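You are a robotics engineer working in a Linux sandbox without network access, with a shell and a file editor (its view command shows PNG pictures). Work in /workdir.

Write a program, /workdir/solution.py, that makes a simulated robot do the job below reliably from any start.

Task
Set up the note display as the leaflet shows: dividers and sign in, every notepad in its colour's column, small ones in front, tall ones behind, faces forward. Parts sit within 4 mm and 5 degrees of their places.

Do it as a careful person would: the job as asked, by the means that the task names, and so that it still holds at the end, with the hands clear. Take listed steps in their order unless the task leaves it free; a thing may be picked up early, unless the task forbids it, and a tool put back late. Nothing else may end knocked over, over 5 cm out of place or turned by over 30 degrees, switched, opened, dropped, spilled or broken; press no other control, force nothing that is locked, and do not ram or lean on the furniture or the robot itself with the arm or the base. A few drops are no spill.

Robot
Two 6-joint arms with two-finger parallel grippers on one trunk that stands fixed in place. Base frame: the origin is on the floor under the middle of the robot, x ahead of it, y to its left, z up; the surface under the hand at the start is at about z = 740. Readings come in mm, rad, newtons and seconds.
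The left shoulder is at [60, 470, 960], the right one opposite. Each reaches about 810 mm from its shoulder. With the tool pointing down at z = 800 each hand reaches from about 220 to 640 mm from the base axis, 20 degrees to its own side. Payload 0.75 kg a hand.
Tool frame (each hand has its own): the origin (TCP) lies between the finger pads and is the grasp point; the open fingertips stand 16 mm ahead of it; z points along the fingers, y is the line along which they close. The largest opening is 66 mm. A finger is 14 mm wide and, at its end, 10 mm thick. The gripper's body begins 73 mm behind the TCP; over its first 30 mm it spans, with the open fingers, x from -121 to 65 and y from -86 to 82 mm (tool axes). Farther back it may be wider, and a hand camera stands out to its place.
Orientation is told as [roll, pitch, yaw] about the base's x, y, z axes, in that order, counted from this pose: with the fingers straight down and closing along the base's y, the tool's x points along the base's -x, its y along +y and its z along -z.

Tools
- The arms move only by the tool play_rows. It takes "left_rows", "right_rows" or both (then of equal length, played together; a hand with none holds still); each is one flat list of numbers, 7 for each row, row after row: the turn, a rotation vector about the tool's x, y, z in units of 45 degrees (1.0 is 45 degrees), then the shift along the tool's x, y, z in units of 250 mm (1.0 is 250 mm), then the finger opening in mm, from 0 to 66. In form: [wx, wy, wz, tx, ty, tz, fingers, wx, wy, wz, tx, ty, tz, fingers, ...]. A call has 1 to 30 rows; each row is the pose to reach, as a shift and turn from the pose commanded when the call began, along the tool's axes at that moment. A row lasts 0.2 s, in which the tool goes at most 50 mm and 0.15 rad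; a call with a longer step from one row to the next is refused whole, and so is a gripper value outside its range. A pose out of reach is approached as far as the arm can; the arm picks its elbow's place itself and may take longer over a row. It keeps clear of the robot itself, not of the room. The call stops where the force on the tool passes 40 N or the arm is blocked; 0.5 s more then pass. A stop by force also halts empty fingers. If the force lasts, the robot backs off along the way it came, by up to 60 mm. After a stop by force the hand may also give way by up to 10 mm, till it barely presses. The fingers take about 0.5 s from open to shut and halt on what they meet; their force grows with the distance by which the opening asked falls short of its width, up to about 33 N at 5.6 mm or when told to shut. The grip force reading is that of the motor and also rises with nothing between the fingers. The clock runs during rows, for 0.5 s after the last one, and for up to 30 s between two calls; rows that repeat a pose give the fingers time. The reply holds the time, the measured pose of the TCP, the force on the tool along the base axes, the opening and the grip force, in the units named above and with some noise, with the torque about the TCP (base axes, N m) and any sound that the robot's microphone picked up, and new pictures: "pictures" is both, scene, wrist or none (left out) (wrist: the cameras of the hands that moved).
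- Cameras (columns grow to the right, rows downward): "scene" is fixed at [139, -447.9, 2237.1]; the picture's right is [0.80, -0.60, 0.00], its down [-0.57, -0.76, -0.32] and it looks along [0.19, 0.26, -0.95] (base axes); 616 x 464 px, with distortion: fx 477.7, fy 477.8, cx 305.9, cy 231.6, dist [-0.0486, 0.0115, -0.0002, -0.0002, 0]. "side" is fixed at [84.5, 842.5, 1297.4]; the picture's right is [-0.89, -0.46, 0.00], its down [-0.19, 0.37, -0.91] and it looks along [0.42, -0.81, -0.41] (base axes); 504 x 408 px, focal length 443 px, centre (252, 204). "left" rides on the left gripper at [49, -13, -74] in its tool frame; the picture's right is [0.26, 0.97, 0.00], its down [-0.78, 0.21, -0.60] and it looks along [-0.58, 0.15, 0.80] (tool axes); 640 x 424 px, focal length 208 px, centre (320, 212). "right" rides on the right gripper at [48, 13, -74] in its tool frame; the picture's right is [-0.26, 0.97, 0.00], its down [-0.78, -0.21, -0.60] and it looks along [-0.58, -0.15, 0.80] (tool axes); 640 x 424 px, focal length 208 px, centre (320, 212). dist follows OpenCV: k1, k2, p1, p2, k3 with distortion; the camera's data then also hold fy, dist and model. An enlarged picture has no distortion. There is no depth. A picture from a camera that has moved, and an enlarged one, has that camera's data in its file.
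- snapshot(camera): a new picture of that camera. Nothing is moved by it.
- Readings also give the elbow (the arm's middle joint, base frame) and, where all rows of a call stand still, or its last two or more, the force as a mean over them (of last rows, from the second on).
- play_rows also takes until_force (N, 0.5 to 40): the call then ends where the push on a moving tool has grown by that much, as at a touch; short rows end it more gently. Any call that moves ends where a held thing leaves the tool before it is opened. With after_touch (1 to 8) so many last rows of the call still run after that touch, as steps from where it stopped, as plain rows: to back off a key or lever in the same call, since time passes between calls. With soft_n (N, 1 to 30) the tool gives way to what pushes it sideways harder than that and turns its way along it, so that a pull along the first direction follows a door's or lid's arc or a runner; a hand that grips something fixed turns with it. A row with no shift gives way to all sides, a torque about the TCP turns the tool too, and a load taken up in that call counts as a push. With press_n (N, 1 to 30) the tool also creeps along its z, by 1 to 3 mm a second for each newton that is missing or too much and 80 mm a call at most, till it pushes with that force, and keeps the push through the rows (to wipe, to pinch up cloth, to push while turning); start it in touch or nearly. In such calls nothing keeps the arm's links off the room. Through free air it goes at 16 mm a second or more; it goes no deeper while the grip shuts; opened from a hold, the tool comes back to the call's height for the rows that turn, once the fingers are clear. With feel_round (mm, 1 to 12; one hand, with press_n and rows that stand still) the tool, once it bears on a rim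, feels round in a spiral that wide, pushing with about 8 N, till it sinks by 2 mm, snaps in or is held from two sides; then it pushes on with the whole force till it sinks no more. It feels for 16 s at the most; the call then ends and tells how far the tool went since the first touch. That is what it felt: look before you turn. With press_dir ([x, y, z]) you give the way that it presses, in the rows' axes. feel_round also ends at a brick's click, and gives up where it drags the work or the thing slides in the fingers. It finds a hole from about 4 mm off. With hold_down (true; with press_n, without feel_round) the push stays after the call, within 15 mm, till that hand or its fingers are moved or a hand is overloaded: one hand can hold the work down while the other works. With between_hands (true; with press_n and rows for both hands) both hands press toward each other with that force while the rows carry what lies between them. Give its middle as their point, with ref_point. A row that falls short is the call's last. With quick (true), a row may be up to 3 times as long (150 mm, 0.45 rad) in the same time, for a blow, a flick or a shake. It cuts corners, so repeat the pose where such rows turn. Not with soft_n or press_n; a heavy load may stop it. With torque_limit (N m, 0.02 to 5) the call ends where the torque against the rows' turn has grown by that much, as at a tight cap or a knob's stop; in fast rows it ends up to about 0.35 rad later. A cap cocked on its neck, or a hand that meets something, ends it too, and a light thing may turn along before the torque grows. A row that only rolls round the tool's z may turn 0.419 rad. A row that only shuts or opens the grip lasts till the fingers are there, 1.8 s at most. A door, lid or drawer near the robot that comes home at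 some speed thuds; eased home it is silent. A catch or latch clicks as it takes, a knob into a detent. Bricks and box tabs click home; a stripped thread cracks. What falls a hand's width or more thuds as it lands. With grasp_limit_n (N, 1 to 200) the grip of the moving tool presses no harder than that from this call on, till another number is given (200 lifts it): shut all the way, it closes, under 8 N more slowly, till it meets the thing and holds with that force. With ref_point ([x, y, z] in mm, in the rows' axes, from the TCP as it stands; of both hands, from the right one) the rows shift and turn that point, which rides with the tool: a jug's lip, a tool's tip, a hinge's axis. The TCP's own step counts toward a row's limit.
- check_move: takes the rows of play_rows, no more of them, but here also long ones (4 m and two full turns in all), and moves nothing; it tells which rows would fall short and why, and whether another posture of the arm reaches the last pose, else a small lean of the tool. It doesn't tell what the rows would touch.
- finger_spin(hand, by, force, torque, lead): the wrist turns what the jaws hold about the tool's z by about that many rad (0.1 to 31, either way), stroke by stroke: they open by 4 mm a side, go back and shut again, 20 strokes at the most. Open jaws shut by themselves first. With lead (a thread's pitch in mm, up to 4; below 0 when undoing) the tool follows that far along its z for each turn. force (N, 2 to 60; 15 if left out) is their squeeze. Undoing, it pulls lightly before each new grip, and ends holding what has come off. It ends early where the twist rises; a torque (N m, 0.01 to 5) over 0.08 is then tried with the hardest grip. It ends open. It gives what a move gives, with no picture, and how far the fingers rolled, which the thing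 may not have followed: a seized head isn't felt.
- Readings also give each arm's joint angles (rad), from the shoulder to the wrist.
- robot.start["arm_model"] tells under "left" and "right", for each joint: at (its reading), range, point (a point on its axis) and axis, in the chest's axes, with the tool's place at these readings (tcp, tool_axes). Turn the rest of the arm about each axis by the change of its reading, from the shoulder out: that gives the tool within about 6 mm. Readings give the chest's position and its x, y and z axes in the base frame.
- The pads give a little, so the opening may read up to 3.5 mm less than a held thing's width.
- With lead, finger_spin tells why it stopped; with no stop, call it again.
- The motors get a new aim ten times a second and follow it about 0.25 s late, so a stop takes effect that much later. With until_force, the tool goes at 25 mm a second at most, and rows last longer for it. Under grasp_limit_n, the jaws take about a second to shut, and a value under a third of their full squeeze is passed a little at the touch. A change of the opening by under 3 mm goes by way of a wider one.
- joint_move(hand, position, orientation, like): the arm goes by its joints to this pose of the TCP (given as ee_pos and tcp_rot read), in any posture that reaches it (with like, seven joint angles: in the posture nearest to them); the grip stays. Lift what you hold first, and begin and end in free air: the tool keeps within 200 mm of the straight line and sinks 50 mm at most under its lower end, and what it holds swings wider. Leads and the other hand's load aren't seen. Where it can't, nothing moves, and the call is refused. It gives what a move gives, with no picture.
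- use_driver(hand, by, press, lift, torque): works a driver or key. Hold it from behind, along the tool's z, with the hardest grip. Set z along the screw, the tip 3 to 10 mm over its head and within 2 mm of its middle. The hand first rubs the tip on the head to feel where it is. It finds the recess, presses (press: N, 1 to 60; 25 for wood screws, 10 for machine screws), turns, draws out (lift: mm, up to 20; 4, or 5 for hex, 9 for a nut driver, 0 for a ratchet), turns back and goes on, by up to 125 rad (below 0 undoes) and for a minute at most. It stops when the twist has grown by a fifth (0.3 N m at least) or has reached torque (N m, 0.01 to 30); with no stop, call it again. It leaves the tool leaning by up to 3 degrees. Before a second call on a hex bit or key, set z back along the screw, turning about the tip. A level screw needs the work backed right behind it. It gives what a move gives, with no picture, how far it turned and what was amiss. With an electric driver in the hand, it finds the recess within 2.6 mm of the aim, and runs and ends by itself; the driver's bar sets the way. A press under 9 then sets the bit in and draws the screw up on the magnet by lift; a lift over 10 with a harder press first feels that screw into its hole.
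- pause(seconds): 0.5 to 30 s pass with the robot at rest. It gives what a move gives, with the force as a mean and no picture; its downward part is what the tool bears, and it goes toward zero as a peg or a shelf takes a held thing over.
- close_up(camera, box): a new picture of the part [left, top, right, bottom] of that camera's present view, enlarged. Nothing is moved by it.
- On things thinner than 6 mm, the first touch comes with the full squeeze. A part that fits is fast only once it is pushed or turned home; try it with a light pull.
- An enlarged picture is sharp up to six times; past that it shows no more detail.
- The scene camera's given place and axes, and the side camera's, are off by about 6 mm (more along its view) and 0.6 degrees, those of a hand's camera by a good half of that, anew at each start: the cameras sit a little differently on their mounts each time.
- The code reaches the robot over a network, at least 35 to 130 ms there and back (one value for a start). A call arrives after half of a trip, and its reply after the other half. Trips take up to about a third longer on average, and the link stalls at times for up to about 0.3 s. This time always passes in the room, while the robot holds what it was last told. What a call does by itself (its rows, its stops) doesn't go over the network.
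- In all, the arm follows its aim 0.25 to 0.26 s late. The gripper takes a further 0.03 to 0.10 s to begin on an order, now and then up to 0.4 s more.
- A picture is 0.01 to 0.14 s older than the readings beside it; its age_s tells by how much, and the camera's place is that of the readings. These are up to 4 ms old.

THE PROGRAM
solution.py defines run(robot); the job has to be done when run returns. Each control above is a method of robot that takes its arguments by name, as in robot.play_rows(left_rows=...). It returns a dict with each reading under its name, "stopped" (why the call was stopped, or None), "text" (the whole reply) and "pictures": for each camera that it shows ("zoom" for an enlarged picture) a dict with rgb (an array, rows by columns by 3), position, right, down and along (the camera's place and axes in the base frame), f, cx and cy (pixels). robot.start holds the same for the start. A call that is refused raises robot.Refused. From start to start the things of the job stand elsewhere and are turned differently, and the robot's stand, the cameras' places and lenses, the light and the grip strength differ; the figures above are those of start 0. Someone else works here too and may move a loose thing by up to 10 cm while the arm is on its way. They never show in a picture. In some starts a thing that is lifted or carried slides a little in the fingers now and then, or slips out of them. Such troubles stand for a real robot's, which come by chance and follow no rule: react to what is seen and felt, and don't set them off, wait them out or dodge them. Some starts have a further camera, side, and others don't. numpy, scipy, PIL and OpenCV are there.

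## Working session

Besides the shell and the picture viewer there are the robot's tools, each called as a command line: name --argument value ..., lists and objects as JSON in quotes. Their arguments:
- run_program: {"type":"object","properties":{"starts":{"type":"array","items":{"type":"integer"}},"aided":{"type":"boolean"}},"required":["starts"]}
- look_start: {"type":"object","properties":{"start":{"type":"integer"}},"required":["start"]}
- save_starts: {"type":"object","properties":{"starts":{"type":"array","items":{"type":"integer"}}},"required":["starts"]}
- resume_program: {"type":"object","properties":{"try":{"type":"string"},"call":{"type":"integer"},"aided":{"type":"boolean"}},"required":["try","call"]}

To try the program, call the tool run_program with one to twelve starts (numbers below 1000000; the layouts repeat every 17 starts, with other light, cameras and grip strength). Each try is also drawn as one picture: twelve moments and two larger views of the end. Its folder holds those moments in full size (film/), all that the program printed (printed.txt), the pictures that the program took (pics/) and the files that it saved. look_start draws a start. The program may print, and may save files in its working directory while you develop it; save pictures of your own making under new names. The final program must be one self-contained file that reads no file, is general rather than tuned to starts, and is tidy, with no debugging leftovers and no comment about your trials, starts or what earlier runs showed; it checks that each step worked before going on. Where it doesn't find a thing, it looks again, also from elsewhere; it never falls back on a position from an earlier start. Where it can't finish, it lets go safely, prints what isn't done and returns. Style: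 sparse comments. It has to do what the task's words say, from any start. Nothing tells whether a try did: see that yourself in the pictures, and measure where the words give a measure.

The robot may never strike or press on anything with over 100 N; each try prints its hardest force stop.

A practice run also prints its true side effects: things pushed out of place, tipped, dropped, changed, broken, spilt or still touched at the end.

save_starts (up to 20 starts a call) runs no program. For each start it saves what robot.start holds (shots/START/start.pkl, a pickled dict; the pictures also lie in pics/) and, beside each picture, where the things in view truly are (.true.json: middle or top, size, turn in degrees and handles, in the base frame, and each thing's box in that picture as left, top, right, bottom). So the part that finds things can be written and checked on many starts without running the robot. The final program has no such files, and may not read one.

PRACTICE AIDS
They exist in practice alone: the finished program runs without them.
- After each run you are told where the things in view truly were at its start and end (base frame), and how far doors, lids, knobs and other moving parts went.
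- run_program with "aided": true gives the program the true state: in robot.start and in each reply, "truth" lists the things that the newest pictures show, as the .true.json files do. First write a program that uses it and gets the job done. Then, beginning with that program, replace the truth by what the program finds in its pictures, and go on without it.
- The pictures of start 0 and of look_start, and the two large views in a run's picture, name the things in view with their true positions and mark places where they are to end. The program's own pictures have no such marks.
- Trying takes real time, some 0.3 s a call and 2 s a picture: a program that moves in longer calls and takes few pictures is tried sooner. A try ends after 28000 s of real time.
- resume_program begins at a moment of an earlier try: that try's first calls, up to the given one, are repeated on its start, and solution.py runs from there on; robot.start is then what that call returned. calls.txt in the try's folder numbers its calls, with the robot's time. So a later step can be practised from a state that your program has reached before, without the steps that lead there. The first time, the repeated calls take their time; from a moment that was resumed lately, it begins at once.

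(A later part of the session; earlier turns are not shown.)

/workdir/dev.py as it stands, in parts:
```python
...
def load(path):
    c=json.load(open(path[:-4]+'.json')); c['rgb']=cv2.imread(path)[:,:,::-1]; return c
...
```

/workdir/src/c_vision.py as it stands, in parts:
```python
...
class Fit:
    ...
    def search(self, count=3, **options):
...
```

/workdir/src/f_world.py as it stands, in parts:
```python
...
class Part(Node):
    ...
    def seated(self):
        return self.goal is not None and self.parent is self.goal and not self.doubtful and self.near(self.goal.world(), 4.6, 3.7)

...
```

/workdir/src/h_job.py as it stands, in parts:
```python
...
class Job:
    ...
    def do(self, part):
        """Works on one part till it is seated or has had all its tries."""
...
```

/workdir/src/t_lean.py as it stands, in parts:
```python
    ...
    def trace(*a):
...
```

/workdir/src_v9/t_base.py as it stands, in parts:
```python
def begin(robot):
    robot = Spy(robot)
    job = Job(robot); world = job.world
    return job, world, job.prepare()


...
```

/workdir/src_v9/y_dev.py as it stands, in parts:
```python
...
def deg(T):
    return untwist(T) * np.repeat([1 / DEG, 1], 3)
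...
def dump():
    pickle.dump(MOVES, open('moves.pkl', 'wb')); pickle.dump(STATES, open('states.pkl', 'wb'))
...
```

run_program --starts '[71,72,73,74,75,100003,250007,400011,555555,700013,850021,999999]'

```text
start 71: the program ran to its end; ended at 1289 s after 1243 calls; force stops 0; side effects: none; picture: runs/049_start71/film.png
truly, at the start (base frame, mm): small bagged notepad middle [396.0, 185.0, 784.0], turned -96.0 degrees; small bagged notepad middle [436.0, 181.0, 784.0], turned -96.0 degrees; square bagged notepad middle [475.0, 176.0, 796.0], turned -96.0 degrees; square bagged notepad middle [515.0, 172.0, 796.0], turned -96.0 degrees; tall bagged notepad middle [555.0, 167.0, 812.0], turned -96.0 degrees; tall bagged notepad middle [595.0, 163.0, 812.0], turned -96.0 degrees; small bagged notepad middle [379.0, -353.0, 784.0], turned -90.0 degrees; small bagged notepad middle [419.0, -353.0, 784.0], turned -90.0 degrees; square bagged notepad middle [459.0, -353.0, 796.0], turned -90.0 degrees; square bagged notepad middle [499.0, -353.0, 796.0], turned -90.0 degrees; tall bagged notepad middle [539.0, -352.0, 812.0], turned -90.0 degrees; tall bagged notepad middle [579.0, -352.0, 812.0], turned -90.0 degrees; display divider middle [581.0, -489.0, 805.0], turned -125.0 degrees; display divider middle [564.0, -514.0, 805.0], turned -125.0 degrees; display divider middle [546.0, -538.0, 805.0], turned -125.0 degrees; header sign middle [490.0, 284.0, 788.0], turned -3.0 degrees
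truly, at the end (base frame, mm): small bagged notepad middle [476.0, -222.0, 788.0], turned -90.0 degrees; small bagged notepad middle [476.0, -46.0, 788.0], turned -90.0 degrees; square bagged notepad middle [516.0, -132.0, 820.0], turned -90.0 degrees; square bagged notepad middle [515.0, 41.0, 820.0], turned -90.0 degrees; tall bagged notepad middle [555.0, -46.0, 856.0], turned -90.0 degrees; tall bagged notepad middle [554.0, -223.0, 856.0], turned -90.0 degrees; small bagged notepad middle [476.0, 42.0, 788.0], turned -90.0 degrees; small bagged notepad middle [476.0, -135.0, 788.0], turned -90.0 degrees; square bagged notepad middle [516.0, -220.0, 820.0], turned -90.0 degrees; square bagged notepad middle [516.0, -47.0, 820.0], turned -90.0 degrees; tall bagged notepad middle [554.0, -133.0, 856.0], turned -90.0 degrees; tall bagged notepad middle [554.0, 43.0, 856.0], turned -90.0 degrees; display divider middle [524.0, -2.0, 809.0], turned -90.0 degrees; display divider middle [524.0, -90.0, 809.0], turned -90.0 degrees; display divider middle [524.0, -178.0, 809.0], turned -90.0 degrees; header sign middle [603.0, -91.0, 937.0], turned -90.0 degrees

start 72: the program ran to its end; ended at 1167 s after 1138 calls; force stops 0; side effects: none; picture: runs/049_start72/film.png
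truly, at the start (base frame, mm): small bagged notepad middle [313.0, 175.0, 784.0], turned -91.0 degrees; small bagged notepad middle [353.0, 174.0, 784.0], turned -91.0 degrees; square bagged notepad middle [393.0, 173.0, 796.0], turned -91.0 degrees; square bagged notepad middle [433.0, 172.0, 796.0], turned -91.0 degrees; tall bagged notepad middle [473.0, 171.0, 812.0], turned -91.0 degrees; tall bagged notepad middle [513.0, 170.0, 812.0], turned -91.0 degrees; small bagged notepad middle [314.0, -357.0, 784.0], turned -84.0 degrees; small bagged notepad middle [354.0, -353.0, 784.0], turned -84.0 degrees; square bagged notepad middle [394.0, -349.0, 796.0], turned -84.0 degrees; square bagged notepad middle [434.0, -345.0, 796.0], turned -84.0 degrees; tall bagged notepad middle [474.0, -341.0, 812.0], turned -84.0 degrees; tall bagged notepad middle [513.0, -336.0, 812.0], turned -84.0 degrees; display divider middle [469.0, -482.0, 805.0], turned -63.0 degrees; display divider middle [483.0, -509.0, 805.0], turned -63.0 degrees; display divider middle [497.0, -535.0, 805.0], turned -63.0 degrees; header sign middle [373.0, 290.0, 788.0], turned 2.0 degrees
truly, at the end (base frame, mm): small bagged notepad middle [424.0, -223.0, 788.0], turned -90.0 degrees; small bagged notepad middle [426.0, -44.0, 788.0], turned -90.0 degrees; square bagged notepad middle [466.0, -134.0, 820.0], turned -90.0 degrees; square bagged notepad middle [466.0, 41.0, 820.0], turned -90.0 degrees; tall bagged notepad middle [504.0, -47.0, 856.0], turned -90.0 degrees; tall bagged notepad middle [505.0, -224.0, 856.0], turned -90.0 degrees; small bagged notepad middle [426.0, 42.0, 788.0], turned -90.0 degrees; small bagged notepad middle [426.0, -133.0, 788.0], turned -90.0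 degrees; square bagged notepad middle [465.0, -222.0, 820.0], turned -90.0 degrees; square bagged notepad middle [466.0, -45.0, 820.0], turned -90.0 degrees; tall bagged notepad middle [505.0, -133.0, 856.0], turned -90.0 degrees; tall bagged notepad middle [504.0, 42.0, 856.0], turned -90.0 degrees; display divider middle [475.0, -2.0, 809.0], turned -90.0 degrees; display divider middle [475.0, -90.0, 809.0], turned -90.0 degrees; display divider middle [474.0, -178.0, 809.0], turned -90.0 degrees; header sign middle [554.0, -91.0, 938.0], turned -90.0 degrees

start 73: the program ran to its end; ended at 1808 s after 1358 calls; force stops 0; side effects: none; picture: runs/049_start73/film.png
truly, at the start (base frame, mm): small bagged notepad middle [279.0, 129.0, 784.0], turned -89.0 degrees; small bagged notepad middle [319.0, 130.0, 784.0], turned -89.0 degrees; square bagged notepad middle [359.0, 131.0, 796.0], turned -89.0 degrees; square bagged notepad middle [399.0, 131.0, 796.0], turned -89.0 degrees; tall bagged notepad middle [439.0, 132.0, 812.0], turned -89.0 degrees; tall bagged notepad middle [479.0, 132.0, 812.0], turned -89.0 degrees; small bagged notepad middle [299.0, -403.0, 784.0], turned -87.0 degrees; small bagged notepad middle [339.0, -401.0, 784.0], turned -87.0 degrees; square bagged notepad middle [378.0, -399.0, 796.0], turned -87.0 degrees; square bagged notepad middle [418.0, -397.0, 796.0], turned -87.0 degrees; tall bagged notepad middle [458.0, -396.0, 812.0], turned -87.0 degrees; tall bagged notepad middle [498.0, -394.0, 812.0], turned -87.0 degrees; display divider middle [446.0, -534.0, 805.0], turned -99.0 degrees; display divider middle [441.0, -564.0, 805.0], turned -99.0 degrees; display divider middle [437.0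, -594.0, 805.0], turned -99.0 degrees; header sign middle [378.0, 242.0, 788.0], turned 1.0 degrees
truly, at the end (base frame, mm): small bagged notepad middle [374.0, -272.0, 788.0], turned -91.0 degrees; small bagged notepad middle [376.0, -95.0, 788.0], turned -90.0 degrees; square bagged notepad middle [415.0, -185.0, 820.0], turned -90.0 degrees; square bagged notepad middle [416.0, -8.0, 820.0], turned -90.0 degrees; tall bagged notepad middle [456.0, -96.0, 856.0], turned -90.0 degrees; tall bagged notepad middle [455.0, -271.0, 856.0], turned -90.0 degrees; small bagged notepad middle [376.0, -8.0, 788.0], turned -90.0 degrees; small bagged notepad middle [375.0, -183.0, 788.0], turned -90.0 degrees; square bagged notepad middle [416.0, -272.0, 820.0], turned -90.0 degrees; square bagged notepad middle [415.0, -95.0, 820.0], turned -89.0 degrees; tall bagged notepad middle [454.0, -185.0, 856.0], turned -90.0 degrees; tall bagged notepad middle [454.0, -8.0, 856.0], turned -90.0 degrees; display divider middle [424.0, -52.0, 809.0], turned -90.0 degrees; display divider middle [424.0, -140.0, 809.0], turned -90.0 degrees; display divider middle [436.0, -594.0, 805.0], turned -99.0 degrees; header sign middle [501.0, -140.0, 937.0], turned -90.0 degrees
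Not done: the divider (the divider was not found)

start 74: the program ran to its end; ended at 1216 s after 1177 calls; force stops 0; side effects: none; picture: runs/049_start74/film.png
truly, at the start (base frame, mm): small bagged notepad middle [385.0, 159.0, 784.0], turned -85.0 degrees; small bagged notepad middle [425.0, 162.0, 784.0], turned -85.0 degrees; square bagged notepad middle [464.0, 166.0, 796.0], turned -85.0 degrees; square bagged notepad middle [504.0, 169.0, 796.0], turned -85.0 degrees; tall bagged notepad middle [544.0, 172.0, 812.0], turned -85.0 degrees; tall bagged notepad middle [584.0, 176.0, 812.0], turned -85.0 degrees; small bagged notepad middle [363.0, -338.0, 784.0], turned -89.0 degrees; small bagged notepad middle [403.0, -338.0, 784.0], turned -89.0 degrees; square bagged notepad middle [443.0, -337.0, 796.0], turned -89.0 degrees; square bagged notepad middle [483.0, -337.0, 796.0], turned -89.0 degrees; tall bagged notepad middle [523.0, -336.0, 812.0], turned -89.0 degrees; tall bagged notepad middle [563.0, -335.0, 812.0], turned -89.0 degrees; display divider middle [602.0, -476.0, 805.0], turned -101.0 degrees; display divider middle [597.0, -505.0, 805.0], turned -101.0 degrees; display divider middle [591.0, -535.0, 805.0], turned -101.0 degrees; header sign middle [511.0, 326.0, 788.0], turned 7.0 degrees
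truly, at the end (base frame, mm): small bagged notepad middle [474.0, -223.0, 788.0], turned -90.0 degrees; small bagged notepad middle [476.0, -48.0, 788.0], turned -90.0 degrees; square bagged notepad middle [516.0, -133.0, 820.0], turned -90.0 degrees; square bagged notepad middle [514.0, 43.0, 820.0], turned -89.0 degrees; tall bagged notepad middle [554.0, -47.0, 856.0], turned -90.0 degrees; tall bagged notepad middle [555.0, -222.0, 856.0], turned -90.0 degrees; small bagged notepad middle [476.0, 41.0, 788.0], turned -90.0 degrees; small bagged notepad middle [476.0, -133.0, 788.0], turned -90.0 degrees; square bagged notepad middle [516.0, -222.0, 820.0], turned -90.0 degrees; square bagged notepad middle [516.0, -45.0, 820.0], turned -90.0 degrees; tall bagged notepad middle [555.0, -135.0, 856.0], turned -90.0 degrees; tall bagged notepad middle [554.0, 42.0, 856.0], turned -90.0 degrees; display divider middle [525.0, -2.0, 809.0], turned -90.0 degrees; display divider middle [524.0, -90.0, 809.0], turned -90.0 degrees; display divider middle [525.0, -178.0, 809.0], turned -90.0 degrees; header sign middle [602.0, -91.0, 937.0], turned -90.0 degrees

start 75: the program ran to its end; ended at 1197 s after 1144 calls; force stops 0; side effects: none; picture: runs/049_start75/film.png
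truly, at the start (base frame, mm): small bagged notepad middle [306.0, 172.0, 784.0], turned -95.0 degrees; small bagged notepad middle [346.0, 169.0, 784.0], turned -95.0 degrees; square bagged notepad middle [386.0, 166.0, 796.0], turned -95.0 degrees; square bagged notepad middle [426.0, 162.0, 796.0], turned -95.0 degrees; tall bagged notepad middle [466.0, 159.0, 812.0], turned -95.0 degrees; tall bagged notepad middle [506.0, 156.0, 812.0], turned -95.0 degrees; small bagged notepad middle [369.0, -348.0, 784.0], turned -87.0 degrees; small bagged notepad middle [409.0, -346.0, 784.0], turned -87.0 degrees; square bagged notepad middle [449.0, -345.0, 796.0], turned -87.0 degrees; square bagged notepad middle [489.0, -343.0, 796.0], turned -87.0 degrees; tall bagged notepad middle [529.0, -341.0, 812.0], turned -87.0 degrees; tall bagged notepad middle [569.0, -339.0, 812.0], turned -87.0 degrees; display divider middle [385.0, -450.0, 805.0], turned -84.0 degrees; display divider middle [388.0, -480.0, 805.0], turned -84.0 degrees; display divider middle [391.0, -509.0, 805.0], turned -84.0 degrees; header sign middle [394.0, 318.0, 788.0], turned 12.0 degrees
truly, at the end (base frame, mm): small bagged notepad middle [376.0, -222.0, 788.0], turned -90.0 degrees; small bagged notepad middle [376.0, -44.0, 788.0], turned -90.0 degrees; square bagged notepad middle [415.0, -135.0, 820.0], turned -90.0 degrees; square bagged notepad middle [416.0, 42.0, 820.0], turned -90.0 degrees; tall bagged notepad middle [454.0, -45.0, 856.0], turned -90.0 degrees; tall bagged notepad middle [456.0, -223.0, 856.0], turned -90.0 degrees; small bagged notepad middle [376.0, 41.0, 788.0], turned -90.0 degrees; small bagged notepad middle [376.0, -136.0, 788.0], turned -90.0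 degrees; square bagged notepad middle [416.0, -223.0, 820.0], turned -90.0 degrees; square bagged notepad middle [415.0, -46.0, 820.0], turned -90.0 degrees; tall bagged notepad middle [454.0, -135.0, 856.0], turned -90.0 degrees; tall bagged notepad middle [455.0, 42.0, 856.0], turned -90.0 degrees; display divider middle [424.0, -2.0, 809.0], turned -90.0 degrees; display divider middle [423.0, -90.0, 809.0], turned -90.0 degrees; display divider middle [424.0, -178.0, 809.0], turned -90.0 degrees; header sign middle [501.0, -89.0, 937.0], turned -90.0 degrees

start 100003: the program ran to its end; ended at 1276 s after 1241 calls; force stops 0; side effects: none; picture: runs/049_start100003/film.png
truly, at the start (base frame, mm): small bagged notepad middle [343.0, 175.0, 784.0], turned -88.0 degrees; small bagged notepad middle [383.0, 176.0, 784.0], turned -88.0 degrees; square bagged notepad middle [423.0, 178.0, 796.0], turned -88.0 degrees; square bagged notepad middle [463.0, 179.0, 796.0], turned -88.0 degrees; tall bagged notepad middle [502.0, 181.0, 812.0], turned -88.0 degrees; tall bagged notepad middle [542.0, 182.0, 812.0], turned -88.0 degrees; small bagged notepad middle [388.0, -347.0, 784.0], turned -88.0 degrees; small bagged notepad middle [428.0, -346.0, 784.0], turned -88.0 degrees; square bagged notepad middle [468.0, -344.0, 796.0], turned -88.0 degrees; square bagged notepad middle [508.0, -342.0, 796.0], turned -88.0 degrees; tall bagged notepad middle [548.0, -341.0, 812.0], turned -88.0 degrees; tall bagged notepad middle [588.0, -339.0, 812.0], turned -88.0 degrees; display divider middle [556.0, -446.0, 805.0], turned -78.0 degrees; display divider middle [562.0, -475.0, 805.0], turned -78.0 degrees; display divider middle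 [568.0, -504.0, 805.0], turned -78.0 degrees; header sign middle [465.0, 317.0, 788.0], turned 10.0 degrees
truly, at the end (base frame, mm): small bagged notepad middle [476.0, -222.0, 788.0], turned -91.0 degrees; small bagged notepad middle [476.0, -48.0, 788.0], turned -90.0 degrees; square bagged notepad middle [516.0, -132.0, 820.0], turned -90.0 degrees; square bagged notepad middle [516.0, 42.0, 820.0], turned -90.0 degrees; tall bagged notepad middle [554.0, -46.0, 856.0], turned -90.0 degrees; tall bagged notepad middle [554.0, -222.0, 856.0], turned -90.0 degrees; small bagged notepad middle [475.0, 41.0, 788.0], turned -90.0 degrees; small bagged notepad middle [476.0, -134.0, 788.0], turned -90.0 degrees; square bagged notepad middle [516.0, -223.0, 820.0], turned -90.0 degrees; square bagged notepad middle [516.0, -46.0, 820.0], turned -90.0 degrees; tall bagged notepad middle [555.0, -134.0, 856.0], turned -90.0 degrees; tall bagged notepad middle [554.0, 43.0, 856.0], turned -90.0 degrees; display divider middle [523.0, -1.0, 809.0], turned -90.0 degrees; display divider middle [524.0, -90.0, 809.0], turned -90.0 degrees; display divider middle [524.0, -178.0, 809.0], turned -90.0 degrees; header sign middle [603.0, -90.0, 937.0], turned -90.0 degrees

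start 250007: the program ran to its end; ended at 1165 s after 1086 calls; force stops 0; side effects: none; picture: runs/049_start250007/film.png
truly, at the start (base frame, mm): small bagged notepad middle [279.0, 129.0, 784.0], turned -89.0 degrees; small bagged notepad middle [319.0, 130.0, 784.0], turned -89.0 degrees; square bagged notepad middle [359.0, 131.0, 796.0], turned -89.0 degrees; square bagged notepad middle [399.0, 131.0, 796.0], turned -89.0 degrees; tall bagged notepad middle [439.0, 132.0, 812.0], turned -89.0 degrees; tall bagged notepad middle [479.0, 132.0, 812.0], turned -89.0 degrees; small bagged notepad middle [299.0, -403.0, 784.0], turned -87.0 degrees; small bagged notepad middle [339.0, -401.0, 784.0], turned -87.0 degrees; square bagged notepad middle [378.0, -399.0, 796.0], turned -87.0 degrees; square bagged notepad middle [418.0, -397.0, 796.0], turned -87.0 degrees; tall bagged notepad middle [458.0, -396.0, 812.0], turned -87.0 degrees; tall bagged notepad middle [498.0, -394.0, 812.0], turned -87.0 degrees; display divider middle [446.0, -534.0, 805.0], turned -99.0 degrees; display divider middle [441.0, -564.0, 805.0], turned -99.0 degrees; display divider middle [437.0, -594.0, 805.0], turned -99.0 degrees; header sign middle [378.0, 242.0, 788.0], turned 1.0 degrees
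truly, at the end (base frame, mm): small bagged notepad middle [375.0, -273.0, 788.0], turned -90.0 degrees; small bagged notepad middle [376.0, -95.0, 788.0], turned -90.0 degrees; square bagged notepad middle [416.0, -185.0, 820.0], turned -90.0 degrees; square bagged notepad middle [416.0, -7.0, 820.0], turned -90.0 degrees; tall bagged notepad middle [454.0, -94.0, 856.0], turned -90.0 degrees; tall bagged notepad middle [456.0, -272.0, 856.0], turned -90.0 degrees; small bagged notepad middle [376.0, -6.0, 788.0], turned -90.0 degrees; small bagged notepad middle [376.0, -184.0, 788.0], turned -90.0 degrees; square bagged notepad middle [416.0, -272.0, 820.0], turned -90.0 degrees; square bagged notepad middle [414.0, -96.0, 820.0], turned -90.0 degrees; tall bagged notepad middle [454.0, -182.0, 856.0], turned -90.0 degrees; tall bagged notepad middle [455.0, -7.0, 856.0], turned -90.0 degrees; display divider middle [425.0, -52.0, 809.0], turned -90.0 degrees; display divider middle [425.0, -140.0, 809.0], turned -90.0 degrees; display divider middle [425.0, -228.0, 809.0], turned -90.0 degrees; header sign middle [503.0, -140.0, 937.0], turned -90.0 degrees

start 400011: the program ran to its end; ended at 1237 s after 1155 calls; force stops 0; side effects: none; picture: runs/049_start400011/film.png
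truly, at the start (base frame, mm): small bagged notepad middle [313.0, 113.0, 784.0], turned -90.0 degrees; small bagged notepad middle [353.0, 113.0, 784.0], turned -90.0 degrees; square bagged notepad middle [393.0, 113.0, 796.0], turned -90.0 degrees; square bagged notepad middle [433.0, 112.0, 796.0], turned -90.0 degrees; tall bagged notepad middle [473.0, 112.0, 812.0], turned -90.0 degrees; tall bagged notepad middle [513.0, 112.0, 812.0], turned -90.0 degrees; small bagged notepad middle [357.0, -400.0, 784.0], turned -86.0 degrees; small bagged notepad middle [397.0, -397.0, 784.0], turned -86.0 degrees; square bagged notepad middle [437.0, -394.0, 796.0], turned -86.0 degrees; square bagged notepad middle [477.0, -391.0, 796.0], turned -86.0 degrees; tall bagged notepad middle [517.0, -388.0, 812.0], turned -86.0 degrees; tall bagged notepad middle [557.0, -385.0, 812.0], turned -86.0 degrees; display divider middle [414.0, -493.0, 805.0], turned -94.0 degrees; display divider middle [412.0, -523.0, 805.0], turned -94.0 degrees; display divider middle [410.0, -553.0, 805.0], turned -94.0 degrees; header sign middle [445.0, 240.0, 788.0], turned -3.0 degrees
truly, at the end (base frame, mm): small bagged notepad middle [425.0, -272.0, 788.0], turned -90.0 degrees; small bagged notepad middle [426.0, -97.0, 788.0], turned -90.0 degrees; square bagged notepad middle [466.0, -185.0, 820.0], turned -90.0 degrees; square bagged notepad middle [466.0, -8.0, 820.0], turned -90.0 degrees; tall bagged notepad middle [506.0, -98.0, 856.0], turned -90.0 degrees; tall bagged notepad middle [505.0, -272.0, 856.0], turned -90.0 degrees; small bagged notepad middle [426.0, -7.0, 788.0], turned -90.0 degrees; small bagged notepad middle [426.0, -183.0, 788.0], turned -90.0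 degrees; square bagged notepad middle [465.0, -272.0, 820.0], turned -90.0 degrees; square bagged notepad middle [465.0, -97.0, 820.0], turned -90.0 degrees; tall bagged notepad middle [504.0, -184.0, 856.0], turned -90.0 degrees; tall bagged notepad middle [504.0, -8.0, 856.0], turned -90.0 degrees; display divider middle [474.0, -52.0, 809.0], turned -90.0 degrees; display divider middle [474.0, -140.0, 809.0], turned -90.0 degrees; display divider middle [474.0, -228.0, 809.0], turned -90.0 degrees; header sign middle [554.0, -139.0, 938.0], turned -90.0 degrees

start 555555: the program ran to its end; ended at 1178 s after 1143 calls; force stops 0; side effects: none; picture: runs/049_start555555/film.png
truly, at the start (base frame, mm): small bagged notepad middle [341.0, 117.0, 784.0], turned -91.0 degrees; small bagged notepad middle [381.0, 116.0, 784.0], turned -91.0 degrees; square bagged notepad middle [421.0, 115.0, 796.0], turned -91.0 degrees; square bagged notepad middle [461.0, 114.0, 796.0], turned -91.0 degrees; tall bagged notepad middle [501.0, 113.0, 812.0], turned -91.0 degrees; tall bagged notepad middle [540.0, 113.0, 812.0], turned -91.0 degrees; small bagged notepad middle [421.0, -398.0, 784.0], turned -89.0 degrees; small bagged notepad middle [461.0, -397.0, 784.0], turned -89.0 degrees; square bagged notepad middle [501.0, -396.0, 796.0], turned -89.0 degrees; square bagged notepad middle [541.0, -395.0, 796.0], turned -89.0 degrees; tall bagged notepad middle [581.0, -394.0, 812.0], turned -89.0 degrees; tall bagged notepad middle [621.0, -393.0, 812.0], turned -89.0 degrees; display divider middle [393.0, -492.0, 805.0], turned -94.0 degrees; display divider middle [391.0, -522.0, 805.0], turned -94.0 degrees; display divider middle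 [389.0, -552.0, 805.0], turned -94.0 degrees; header sign middle [404.0, 251.0, 788.0], turned 0.0 degrees
truly, at the end (base frame, mm): small bagged notepad middle [424.0, -272.0, 788.0], turned -91.0 degrees; small bagged notepad middle [426.0, -94.0, 788.0], turned -90.0 degrees; square bagged notepad middle [466.0, -182.0, 820.0], turned -90.0 degrees; square bagged notepad middle [465.0, -7.0, 820.0], turned -90.0 degrees; tall bagged notepad middle [505.0, -95.0, 856.0], turned -90.0 degrees; tall bagged notepad middle [505.0, -272.0, 856.0], turned -91.0 degrees; small bagged notepad middle [426.0, -10.0, 788.0], turned -90.0 degrees; small bagged notepad middle [426.0, -183.0, 788.0], turned -90.0 degrees; square bagged notepad middle [466.0, -272.0, 820.0], turned -90.0 degrees; square bagged notepad middle [466.0, -97.0, 820.0], turned -90.0 degrees; tall bagged notepad middle [504.0, -183.0, 856.0], turned -90.0 degrees; tall bagged notepad middle [505.0, -7.0, 856.0], turned -90.0 degrees; display divider middle [475.0, -52.0, 809.0], turned -90.0 degrees; display divider middle [474.0, -140.0, 809.0], turned -90.0 degrees; display divider middle [474.0, -228.0, 809.0], turned -90.0 degrees; header sign middle [553.0, -139.0, 937.0], turned -90.0 degrees

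start 700013: the program ran to its end; ended at 1140 s after 1099 calls; force stops 0; side effects: none; picture: runs/049_start700013/film.png
truly, at the start (base frame, mm): small bagged notepad middle [313.0, 175.0, 784.0], turned -91.0 degrees; small bagged notepad middle [353.0, 174.0, 784.0], turned -91.0 degrees; square bagged notepad middle [393.0, 173.0, 796.0], turned -91.0 degrees; square bagged notepad middle [433.0, 172.0, 796.0], turned -91.0 degrees; tall bagged notepad middle [473.0, 171.0, 812.0], turned -91.0 degrees; tall bagged notepad middle [513.0, 170.0, 812.0], turned -91.0 degrees; small bagged notepad middle [314.0, -357.0, 784.0], turned -84.0 degrees; small bagged notepad middle [354.0, -353.0, 784.0], turned -84.0 degrees; square bagged notepad middle [394.0, -349.0, 796.0], turned -84.0 degrees; square bagged notepad middle [434.0, -345.0, 796.0], turned -84.0 degrees; tall bagged notepad middle [474.0, -341.0, 812.0], turned -84.0 degrees; tall bagged notepad middle [513.0, -336.0, 812.0], turned -84.0 degrees; display divider middle [469.0, -482.0, 805.0], turned -63.0 degrees; display divider middle [483.0, -509.0, 805.0], turned -63.0 degrees; display divider middle [497.0, -535.0, 805.0], turned -63.0 degrees; header sign middle [373.0, 290.0, 788.0], turned 2.0 degrees
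truly, at the end (base frame, mm): small bagged notepad middle [425.0, -221.0, 788.0], turned -90.0 degrees; small bagged notepad middle [426.0, -47.0, 788.0], turned -90.0 degrees; square bagged notepad middle [466.0, -134.0, 820.0], turned -90.0 degrees; square bagged notepad middle [466.0, 40.0, 820.0], turned -90.0 degrees; tall bagged notepad middle [504.0, -47.0, 856.0], turned -90.0 degrees; tall bagged notepad middle [504.0, -222.0, 856.0], turned -90.0 degrees; small bagged notepad middle [426.0, 41.0, 788.0], turned -90.0 degrees; small bagged notepad middle [426.0, -135.0, 788.0], turned -90.0 degrees; square bagged notepad middle [466.0, -221.0, 820.0], turned -90.0 degrees; square bagged notepad middle [465.0, -46.0, 820.0], turned -90.0 degrees; tall bagged notepad middle [504.0, -134.0, 856.0], turned -90.0 degrees; tall bagged notepad middle [504.0, 41.0, 856.0], turned -90.0 degrees; display divider middle [474.0, -2.0, 809.0], turned -90.0 degrees; display divider middle [474.0, -90.0, 809.0], turned -90.0 degrees; display divider middle [475.0, -178.0, 809.0], turned -90.0 degrees; header sign middle [552.0, -90.0, 937.0], turned -90.0 degrees

start 850021: the program ran to its end; ended at 2054 s after 1644 calls; force stops 1, the hardest at 44 N; side effects: none; picture: runs/049_start850021/film.png
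truly, at the start (base frame, mm): small bagged notepad middle [313.0, 175.0, 784.0], turned -91.0 degrees; small bagged notepad middle [353.0, 174.0, 784.0], turned -91.0 degrees; square bagged notepad middle [393.0, 173.0, 796.0], turned -91.0 degrees; square bagged notepad middle [433.0, 172.0, 796.0], turned -91.0 degrees; tall bagged notepad middle [473.0, 171.0, 812.0], turned -91.0 degrees; tall bagged notepad middle [513.0, 170.0, 812.0], turned -91.0 degrees; small bagged notepad middle [314.0, -357.0, 784.0], turned -84.0 degrees; small bagged notepad middle [354.0, -353.0, 784.0], turned -84.0 degrees; square bagged notepad middle [394.0, -349.0, 796.0], turned -84.0 degrees; square bagged notepad middle [434.0, -345.0, 796.0], turned -84.0 degrees; tall bagged notepad middle [474.0, -341.0, 812.0], turned -84.0 degrees; tall bagged notepad middle [513.0, -336.0, 812.0], turned -84.0 degrees; display divider middle [469.0, -482.0, 805.0], turned -63.0 degrees; display divider middle [483.0, -509.0, 805.0], turned -63.0 degrees; display divider middle [497.0, -535.0, 805.0], turned -63.0 degrees; header sign middle [373.0, 290.0, 788.0], turned 2.0 degrees
truly, at the end (base frame, mm): small bagged notepad middle [426.0, -221.0, 788.0], turned -90.0 degrees; small bagged notepad middle [426.0, -45.0, 788.0], turned -90.0 degrees; square bagged notepad middle [466.0, -134.0, 820.0], turned -90.0 degrees; square bagged notepad middle [466.0, 43.0, 820.0], turned -90.0 degrees; tall bagged notepad middle [504.0, -45.0, 856.0], turned -90.0 degrees; tall bagged notepad middle [506.0, -221.0, 856.0], turned -90.0 degrees; small bagged notepad middle [426.0, 43.0, 788.0], turned -90.0 degrees; small bagged notepad middle [425.0, -133.0, 788.0], turned -91.0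 degrees; square bagged notepad middle [466.0, -221.0, 820.0], turned -90.0 degrees; square bagged notepad middle [466.0, -45.0, 820.0], turned -90.0 degrees; tall bagged notepad middle [504.0, -133.0, 856.0], turned -90.0 degrees; tall bagged notepad middle [504.0, 42.0, 856.0], turned -90.0 degrees; display divider middle [475.0, -2.0, 809.0], turned -90.0 degrees; display divider middle [474.0, -90.0, 809.0], turned -90.0 degrees; display divider middle [517.0, -540.0, 805.0], turned -64.0 degrees; header sign middle [551.0, -91.0, 937.0], turned -90.0 degrees
Not done: the divider (the divider was not found)

start 999999: the program ran to its end; ended at 1205 s after 1182 calls; force stops 0; side effects: none; picture: runs/049_start999999/film.png
truly, at the start (base frame, mm): small bagged notepad middle [350.0, 182.0, 784.0], turned -91.0 degrees; small bagged notepad middle [390.0, 181.0, 784.0], turned -91.0 degrees; square bagged notepad middle [430.0, 181.0, 796.0], turned -91.0 degrees; square bagged notepad middle [469.0, 180.0, 796.0], turned -91.0 degrees; tall bagged notepad middle [509.0, 180.0, 812.0], turned -91.0 degrees; tall bagged notepad middle [549.0, 180.0, 812.0], turned -91.0 degrees; small bagged notepad middle [405.0, -336.0, 784.0], turned -94.0 degrees; small bagged notepad middle [445.0, -339.0, 784.0], turned -94.0 degrees; square bagged notepad middle [485.0, -342.0, 796.0], turned -94.0 degrees; square bagged notepad middle [525.0, -344.0, 796.0], turned -94.0 degrees; tall bagged notepad middle [565.0, -347.0, 812.0], turned -94.0 degrees; tall bagged notepad middle [605.0, -350.0, 812.0], turned -94.0 degrees; display divider middle [522.0, -451.0, 805.0], turned -86.0 degrees; display divider middle [524.0, -481.0, 805.0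], turned -86.0 degrees; display divider middle [526.0, -511.0, 805.0], turned -86.0 degrees; header sign middle [478.0, 323.0, 788.0], turned 4.0 degrees
truly, at the end (base frame, mm): small bagged notepad middle [475.0, -221.0, 788.0], turned -90.0 degrees; small bagged notepad middle [477.0, -48.0, 788.0], turned -90.0 degrees; square bagged notepad middle [515.0, -134.0, 820.0], turned -90.0 degrees; square bagged notepad middle [516.0, 41.0, 820.0], turned -90.0 degrees; tall bagged notepad middle [556.0, -46.0, 856.0], turned -90.0 degrees; tall bagged notepad middle [556.0, -223.0, 856.0], turned -90.0 degrees; small bagged notepad middle [474.0, 42.0, 788.0], turned -90.0 degrees; small bagged notepad middle [476.0, -134.0, 788.0], turned -90.0 degrees; square bagged notepad middle [515.0, -222.0, 820.0], turned -90.0 degrees; square bagged notepad middle [516.0, -46.0, 820.0], turned -90.0 degrees; tall bagged notepad middle [555.0, -134.0, 856.0], turned -90.0 degrees; tall bagged notepad middle [554.0, 42.0, 856.0], turned -90.0 degrees; display divider middle [525.0, -2.0, 809.0], turned -90.0 degrees; display divider middle [525.0, -90.0, 809.0], turned -90.0 degrees; display divider middle [524.0, -178.0, 809.0], turned -90.0 degrees; header sign middle [603.0, -91.0, 937.0], turned -90.0 degrees
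```

```bash
cd /workdir
for s in 73 850021; do ls runs/049_start$s/pics | grep scene.png | sort -n | tr '\n' ' '; echo; done; python3 - <<'E'
import glob,json,re,os
for s,a,b in ((73,95,190),(850021,95,190)):
    L=[]
    for f in glob.glob(f'/workdir/runs/049_start{s}/pics/*.json'):
        m=re.search(r'(\d+)_(\w+)\.json',f); n=int(m[1])
        if a<=n<=b and m[2]!='zoom': L.append((n,m[2][0],[round(v) for v in json.load(open(f))['position']]))
    print(s,' '.join(f"{n}{c}{p}".replace(', ',',') for n,c,p in sorted(L)))
E
```

```text
000_scene.png 003_scene.png 030_scene.png 209_scene.png 211_scene.png 237_scene.png 283_scene.png 328_scene.png 372_scene.png 416_scene.png 459_scene.png 958_scene.png 1010_scene.png 
000_scene.png 003_scene.png 030_scene.png 161_scene.png 163_scene.png 270_scene.png 272_scene.png 299_scene.png 345_scene.png 390_scene.png 434_scene.png 478_scene.png 521_scene.png 
73 95l[286,227,974] 100r[352,-45,931] 102l[286,227,974] 109r[356,-45,916] 111l[286,227,973] 117r[355,-46,889] 119l[286,227,973] 123r[356,-45,936] 126l[286,227,973] 131r[373,-541,940] 138r[371,-543,892] 148r[371,-544,927] 153l[303,111,1030] 154r[349,-134,992] 156l[303,111,1031] 159r[352,-133,976] 161l[303,110,1031] 167r[351,-133,949] 169l[304,110,1031] 174r[351,-134,928] 176l[304,110,1031] 183r[354,-133,912] 185l[304,109,1031] 189r[354,-134,886]
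850021 103r[395,0,899] 105l[329,279,975] 115r[399,2,887] 117l[329,279,974] 122r[400,3,868] 124l[329,279,974] 127r[400,3,866] 130l[329,279,974] 134r[401,4,916] 136l[329,279,974] 142r[417,-535,931] 145r[410,-526,909] 161s[416,-443,1939] 163s[416,-443,1939] 169r[349,-513,997] 170r[349,-513,997] 173r[350,-514,992] 176r[437,-517,952] 183r[437,-514,933] 188l[356,139,956] 189r[416,-87,1003]
```

View /workdir/runs/049_start73/film.png

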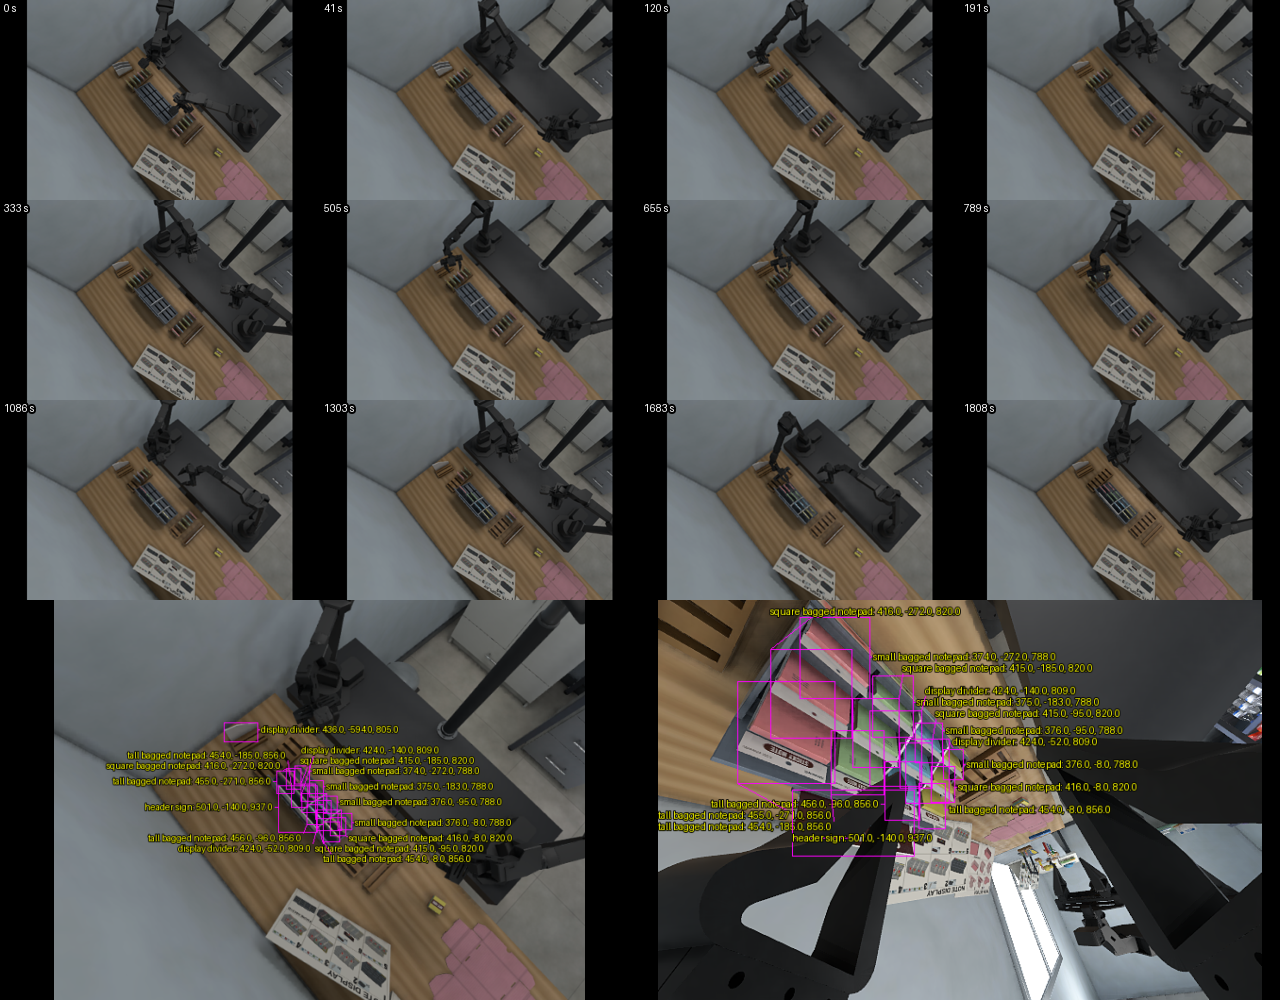

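```bash
cd /workdir; python3 - <<'E'
import glob,json,re,os
for s,a,b in ((73,190,240),(850021,186,305)):
    L=[]
    for f in glob.glob(f'/workdir/runs/049_start{s}/pics/*.json'):
        m=re.search(r'(\d+)_(\w+)\.json',f); n=int(m[1])
        if a<=n<=b and m[2] in('right','scene'): L.append((n,m[2][0],[round(v) for v in json.load(open(f))['position']]))
    print(s,' '.join(f"{n}{c}{p}".replace(', ',',') for n,c,p in sorted(L)))
E
cat src/t_short.py; cat mont.py
```

```text
73 196r[354,-133,932] 203r[380,-573,953] 209s[596,65,1939] 211s[596,65,1939] 227r[258,-234,976] 228r[258,-234,976] 231r[330,-405,1014] 232r[330,-405,1014] 237s[596,65,1939]
850021 189r[416,-87,1003] 196r[419,-82,987] 207r[418,-83,967] 220r[417,-85,941] 229r[421,-83,924] 234r[422,-83,919] 240r[422,-83,907] 246r[422,-83,953] 253r[448,-557,947] 256r[441,-548,926] 270s[416,-443,1939] 272s[416,-443,1939] 287r[288,-191,944] 288r[288,-191,944] 293r[380,-357,1018] 294r[380,-357,1018] 299s[416,-443,1939]

_assign = World.assign
def assign(self, columns):
    order = _assign(self, columns)
    return [order[k] for k in (1, 6, 12, 15)]
World.assign = assign
import sys, cv2, numpy as np, os
def mont(files,out,cols=2,scale=1.0,label=True):
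    ims=[cv2.imread(f) if isinstance(f,str) else f for f in files]
    ims=[cv2.resize(i,None,fx=scale,fy=scale,interpolation=cv2.INTER_AREA if scale<1 else cv2.INTER_CUBIC) if scale!=1 else i for i in ims]
    H=max(i.shape[0] for i in ims);W=max(i.shape[1] for i in ims)
    rows=(len(ims)+cols-1)//cols
    g=np.zeros((rows*H,cols*W,3),np.uint8)
    for k,i in enumerate(ims):
        r,c=divmod(k,cols); g[r*H:r*H+i.shape[0],c*W:c*W+i.shape[1]]=i
        if label and isinstance(files[k],str): cv2.putText(g,os.path.basename(files[k])[:-4],(c*W+3,r*H+14),0,0.45,(0,255,255),1)
    cv2.imwrite(out,g)
if __name__=='__main__':
    mont(sys.argv[4:],sys.argv[1],int(sys.argv[2]),float(sys.argv[3]))
```

```bash
cd /workdir; A=runs/049_start73/pics; B=runs/049_start850021/pics; ls $A | grep -E '^(20[3-9])_.*png' | tr '\n' ' '; ls $B | grep -E '^(14[2-9]|15[0-9]|25[3-9]|26[0-9])_.*png' | tr '\n' ' '; sed -n 198,209p runs/049_start73/calls.txt | tr '\n' ';'; echo; sed -n 145,161p runs/049_start850021/calls.txt | tr '\n' ';'; echo; sed -n 256,270p runs/049_start850021/calls.txt | tr '\n' ';'; python3 mont.py v/a.png 3 .7 $A/131_right.png $A/203_right.png $A/204_zoom.png $B/142_right.png $B/145_right.png $B/146_zoom.png $B/176_right.png $B/253_right.png $B/256_right.png
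```

```text
203_right.png 204_zoom.png 209_scene.png 142_right.png 143_zoom.png 145_right.png 146_zoom.png 253_right.png 254_zoom.png 256_right.png 257_zoom.png 198 217.3 s play_rows;199 217.5 s snapshot;200 217.7 s snapshot;201 218.0 s close_up;202 224.8 s play_rows;203 224.9 s snapshot;204 225.2 s snapshot;205 225.4 s close_up;206 239.4 s play_rows;207 243.7 s play_rows;208 243.8 s snapshot;209 243.9 s close_up;
145 145.6 s close_up;146 145.7 s close_up;147 154.0 s play_rows;148 154.1 s snapshot;149 154.2 s snapshot;150 154.3 s close_up;151 156.0 s play_rows;152 156.0 s snapshot;153 163.2 s play_rows;154 163.2 s snapshot;155 163.3 s close_up;156 164.6 s play_rows;157 165.9 s play_rows;158 166.7 s play_rows;159 167.8 s play_rows;160 170.2 s play_rows;161 170.3 s snapshot;
256 275.3 s play_rows;257 279.1 s play_rows;258 279.2 s snapshot;259 279.4 s snapshot;260 279.6 s close_up;261 286.8 s play_rows;262 287.5 s play_rows;263 287.6 s snapshot;264 287.8 s snapshot;265 287.9 s close_up;266 299.6 s play_rows;267 303.7 s play_rows;268 303.7 s snapshot;269 303.8 s close_up;270 303.9 s close_up;
```

View /workdir/v/a.png

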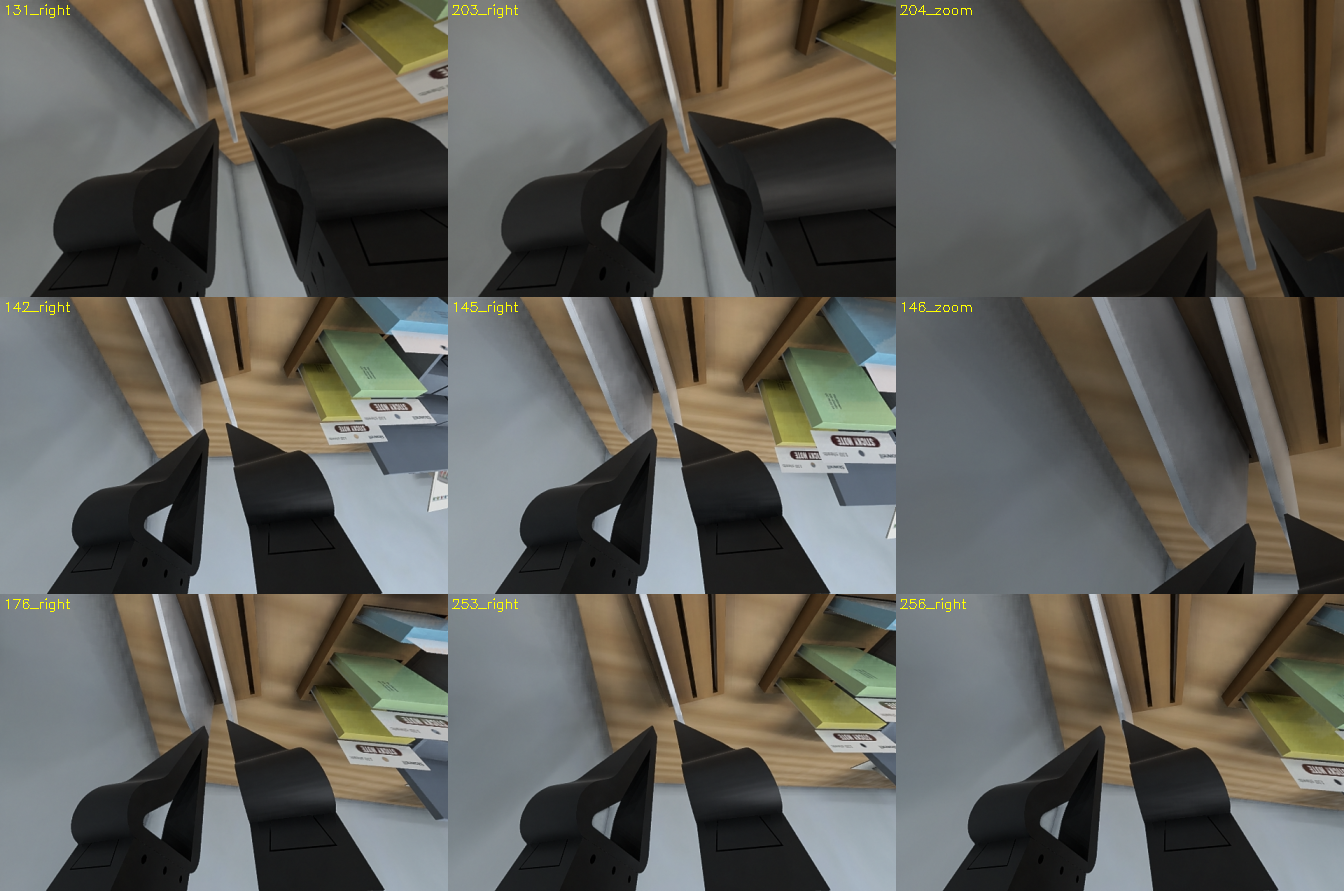

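```bash
cd /workdir; cp -r src src_v10; cat > src/t_div.py <<'E'


def run(robot):
    global TRIES
    TRIES = 3
    job, world, order = begin(robot)
    trace('RACKS', *[deg(r.T) for r in world.racks])
    for part in order[:3]:
        job.do(part)
    print([(p.seated(), p.tries) for p in order[:3]])
    dump()
E
./build.sh src/g_plan.py src/h_job.py src/t_base.py src/t_div.py
```

```text
(no output)
```

run_program --starts '[73,850021]' --aided true

```text
start 73: the program ran to its end; ended at 243 s after 251 calls; force stops 0; side effects: none; picture: runs/050_start73/film.png
truly, at the start (base frame, mm): small bagged notepad middle [279.0, 129.0, 784.0], turned -89.0 degrees; small bagged notepad middle [319.0, 130.0, 784.0], turned -89.0 degrees; square bagged notepad middle [359.0, 131.0, 796.0], turned -89.0 degrees; square bagged notepad middle [399.0, 131.0, 796.0], turned -89.0 degrees; tall bagged notepad middle [439.0, 132.0, 812.0], turned -89.0 degrees; tall bagged notepad middle [479.0, 132.0, 812.0], turned -89.0 degrees; small bagged notepad middle [299.0, -403.0, 784.0], turned -87.0 degrees; small bagged notepad middle [339.0, -401.0, 784.0], turned -87.0 degrees; square bagged notepad middle [378.0, -399.0, 796.0], turned -87.0 degrees; square bagged notepad middle [418.0, -397.0, 796.0], turned -87.0 degrees; tall bagged notepad middle [458.0, -396.0, 812.0], turned -87.0 degrees; tall bagged notepad middle [498.0, -394.0, 812.0], turned -87.0 degrees; display divider middle [446.0, -534.0, 805.0], turned -99.0 degrees; display divider middle [441.0, -564.0, 805.0], turned -99.0 degrees; display divider middle [437.0, -594.0, 805.0], turned -99.0 degrees; header sign middle [378.0, 242.0, 788.0], turned 1.0 degrees
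truly, at the end (base frame, mm): small bagged notepad middle [279.0, 129.0, 784.0], turned -89.0 degrees; small bagged notepad middle [319.0, 130.0, 784.0], turned -89.0 degrees; square bagged notepad middle [359.0, 131.0, 796.0], turned -89.0 degrees; square bagged notepad middle [399.0, 131.0, 796.0], turned -89.0 degrees; tall bagged notepad middle [439.0, 132.0, 812.0], turned -89.0 degrees; tall bagged notepad middle [479.0, 132.0, 812.0], turned -89.0 degrees; small bagged notepad middle [299.0, -403.0, 784.0], turned -87.0 degrees; small bagged notepad middle [339.0, -401.0, 784.0], turned -87.0 degrees; square bagged notepad middle [378.0, -399.0, 796.0], turned -87.0 degrees; square bagged notepad middle [418.0, -397.0, 796.0], turned -87.0 degrees; tall bagged notepad middle [458.0, -396.0, 812.0], turned -87.0 degrees; tall bagged notepad middle [498.0, -394.0, 812.0], turned -87.0 degrees; display divider middle [424.0, -52.0, 809.0], turned -90.0 degrees; display divider middle [424.0, -140.0, 809.0], turned -90.0 degrees; display divider middle [424.0, -228.0, 809.0], turned -90.0 degrees; header sign middle [378.0, 242.0, 788.0], turned 1.0 degrees
[(np.True_, 1), (np.True_, 1), (np.True_, 1)]

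start 850021: the program ran to its end; ended at 350 s after 308 calls; force stops 0; side effects: none; picture: runs/050_start850021/film.png
truly, at the start (base frame, mm): small bagged notepad middle [313.0, 175.0, 784.0], turned -91.0 degrees; small bagged notepad middle [353.0, 174.0, 784.0], turned -91.0 degrees; square bagged notepad middle [393.0, 173.0, 796.0], turned -91.0 degrees; square bagged notepad middle [433.0, 172.0, 796.0], turned -91.0 degrees; tall bagged notepad middle [473.0, 171.0, 812.0], turned -91.0 degrees; tall bagged notepad middle [513.0, 170.0, 812.0], turned -91.0 degrees; small bagged notepad middle [314.0, -357.0, 784.0], turned -84.0 degrees; small bagged notepad middle [354.0, -353.0, 784.0], turned -84.0 degrees; square bagged notepad middle [394.0, -349.0, 796.0], turned -84.0 degrees; square bagged notepad middle [434.0, -345.0, 796.0], turned -84.0 degrees; tall bagged notepad middle [474.0, -341.0, 812.0], turned -84.0 degrees; tall bagged notepad middle [513.0, -336.0, 812.0], turned -84.0 degrees; display divider middle [469.0, -482.0, 805.0], turned -63.0 degrees; display divider middle [483.0, -509.0, 805.0], turned -63.0 degrees; display divider middle [497.0, -535.0, 805.0], turned -63.0 degrees; header sign middle [373.0, 290.0, 788.0], turned 2.0 degrees
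truly, at the end (base frame, mm): small bagged notepad middle [313.0, 175.0, 784.0], turned -91.0 degrees; small bagged notepad middle [353.0, 174.0, 784.0], turned -91.0 degrees; square bagged notepad middle [393.0, 173.0, 796.0], turned -91.0 degrees; square bagged notepad middle [433.0, 172.0, 796.0], turned -91.0 degrees; tall bagged notepad middle [473.0, 171.0, 812.0], turned -91.0 degrees; tall bagged notepad middle [513.0, 170.0, 812.0], turned -91.0 degrees; small bagged notepad middle [314.0, -357.0, 784.0], turned -84.0 degrees; small bagged notepad middle [354.0, -353.0, 784.0], turned -84.0 degrees; square bagged notepad middle [394.0, -349.0, 796.0], turned -84.0 degrees; square bagged notepad middle [434.0, -345.0, 796.0], turned -84.0 degrees; tall bagged notepad middle [474.0, -341.0, 812.0], turned -84.0 degrees; tall bagged notepad middle [513.0, -336.0, 812.0], turned -84.0 degrees; display divider middle [474.0, -2.0, 809.0], turned -90.0 degrees; display divider middle [474.0, -90.0, 809.0], turned -90.0 degrees; display divider middle [517.0, -531.0, 805.0], turned -63.0 degrees; header sign middle [373.0, 290.0, 788.0], turned 2.0 degrees
[(np.True_, 1), (np.True_, 2), (False, 3)]
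```

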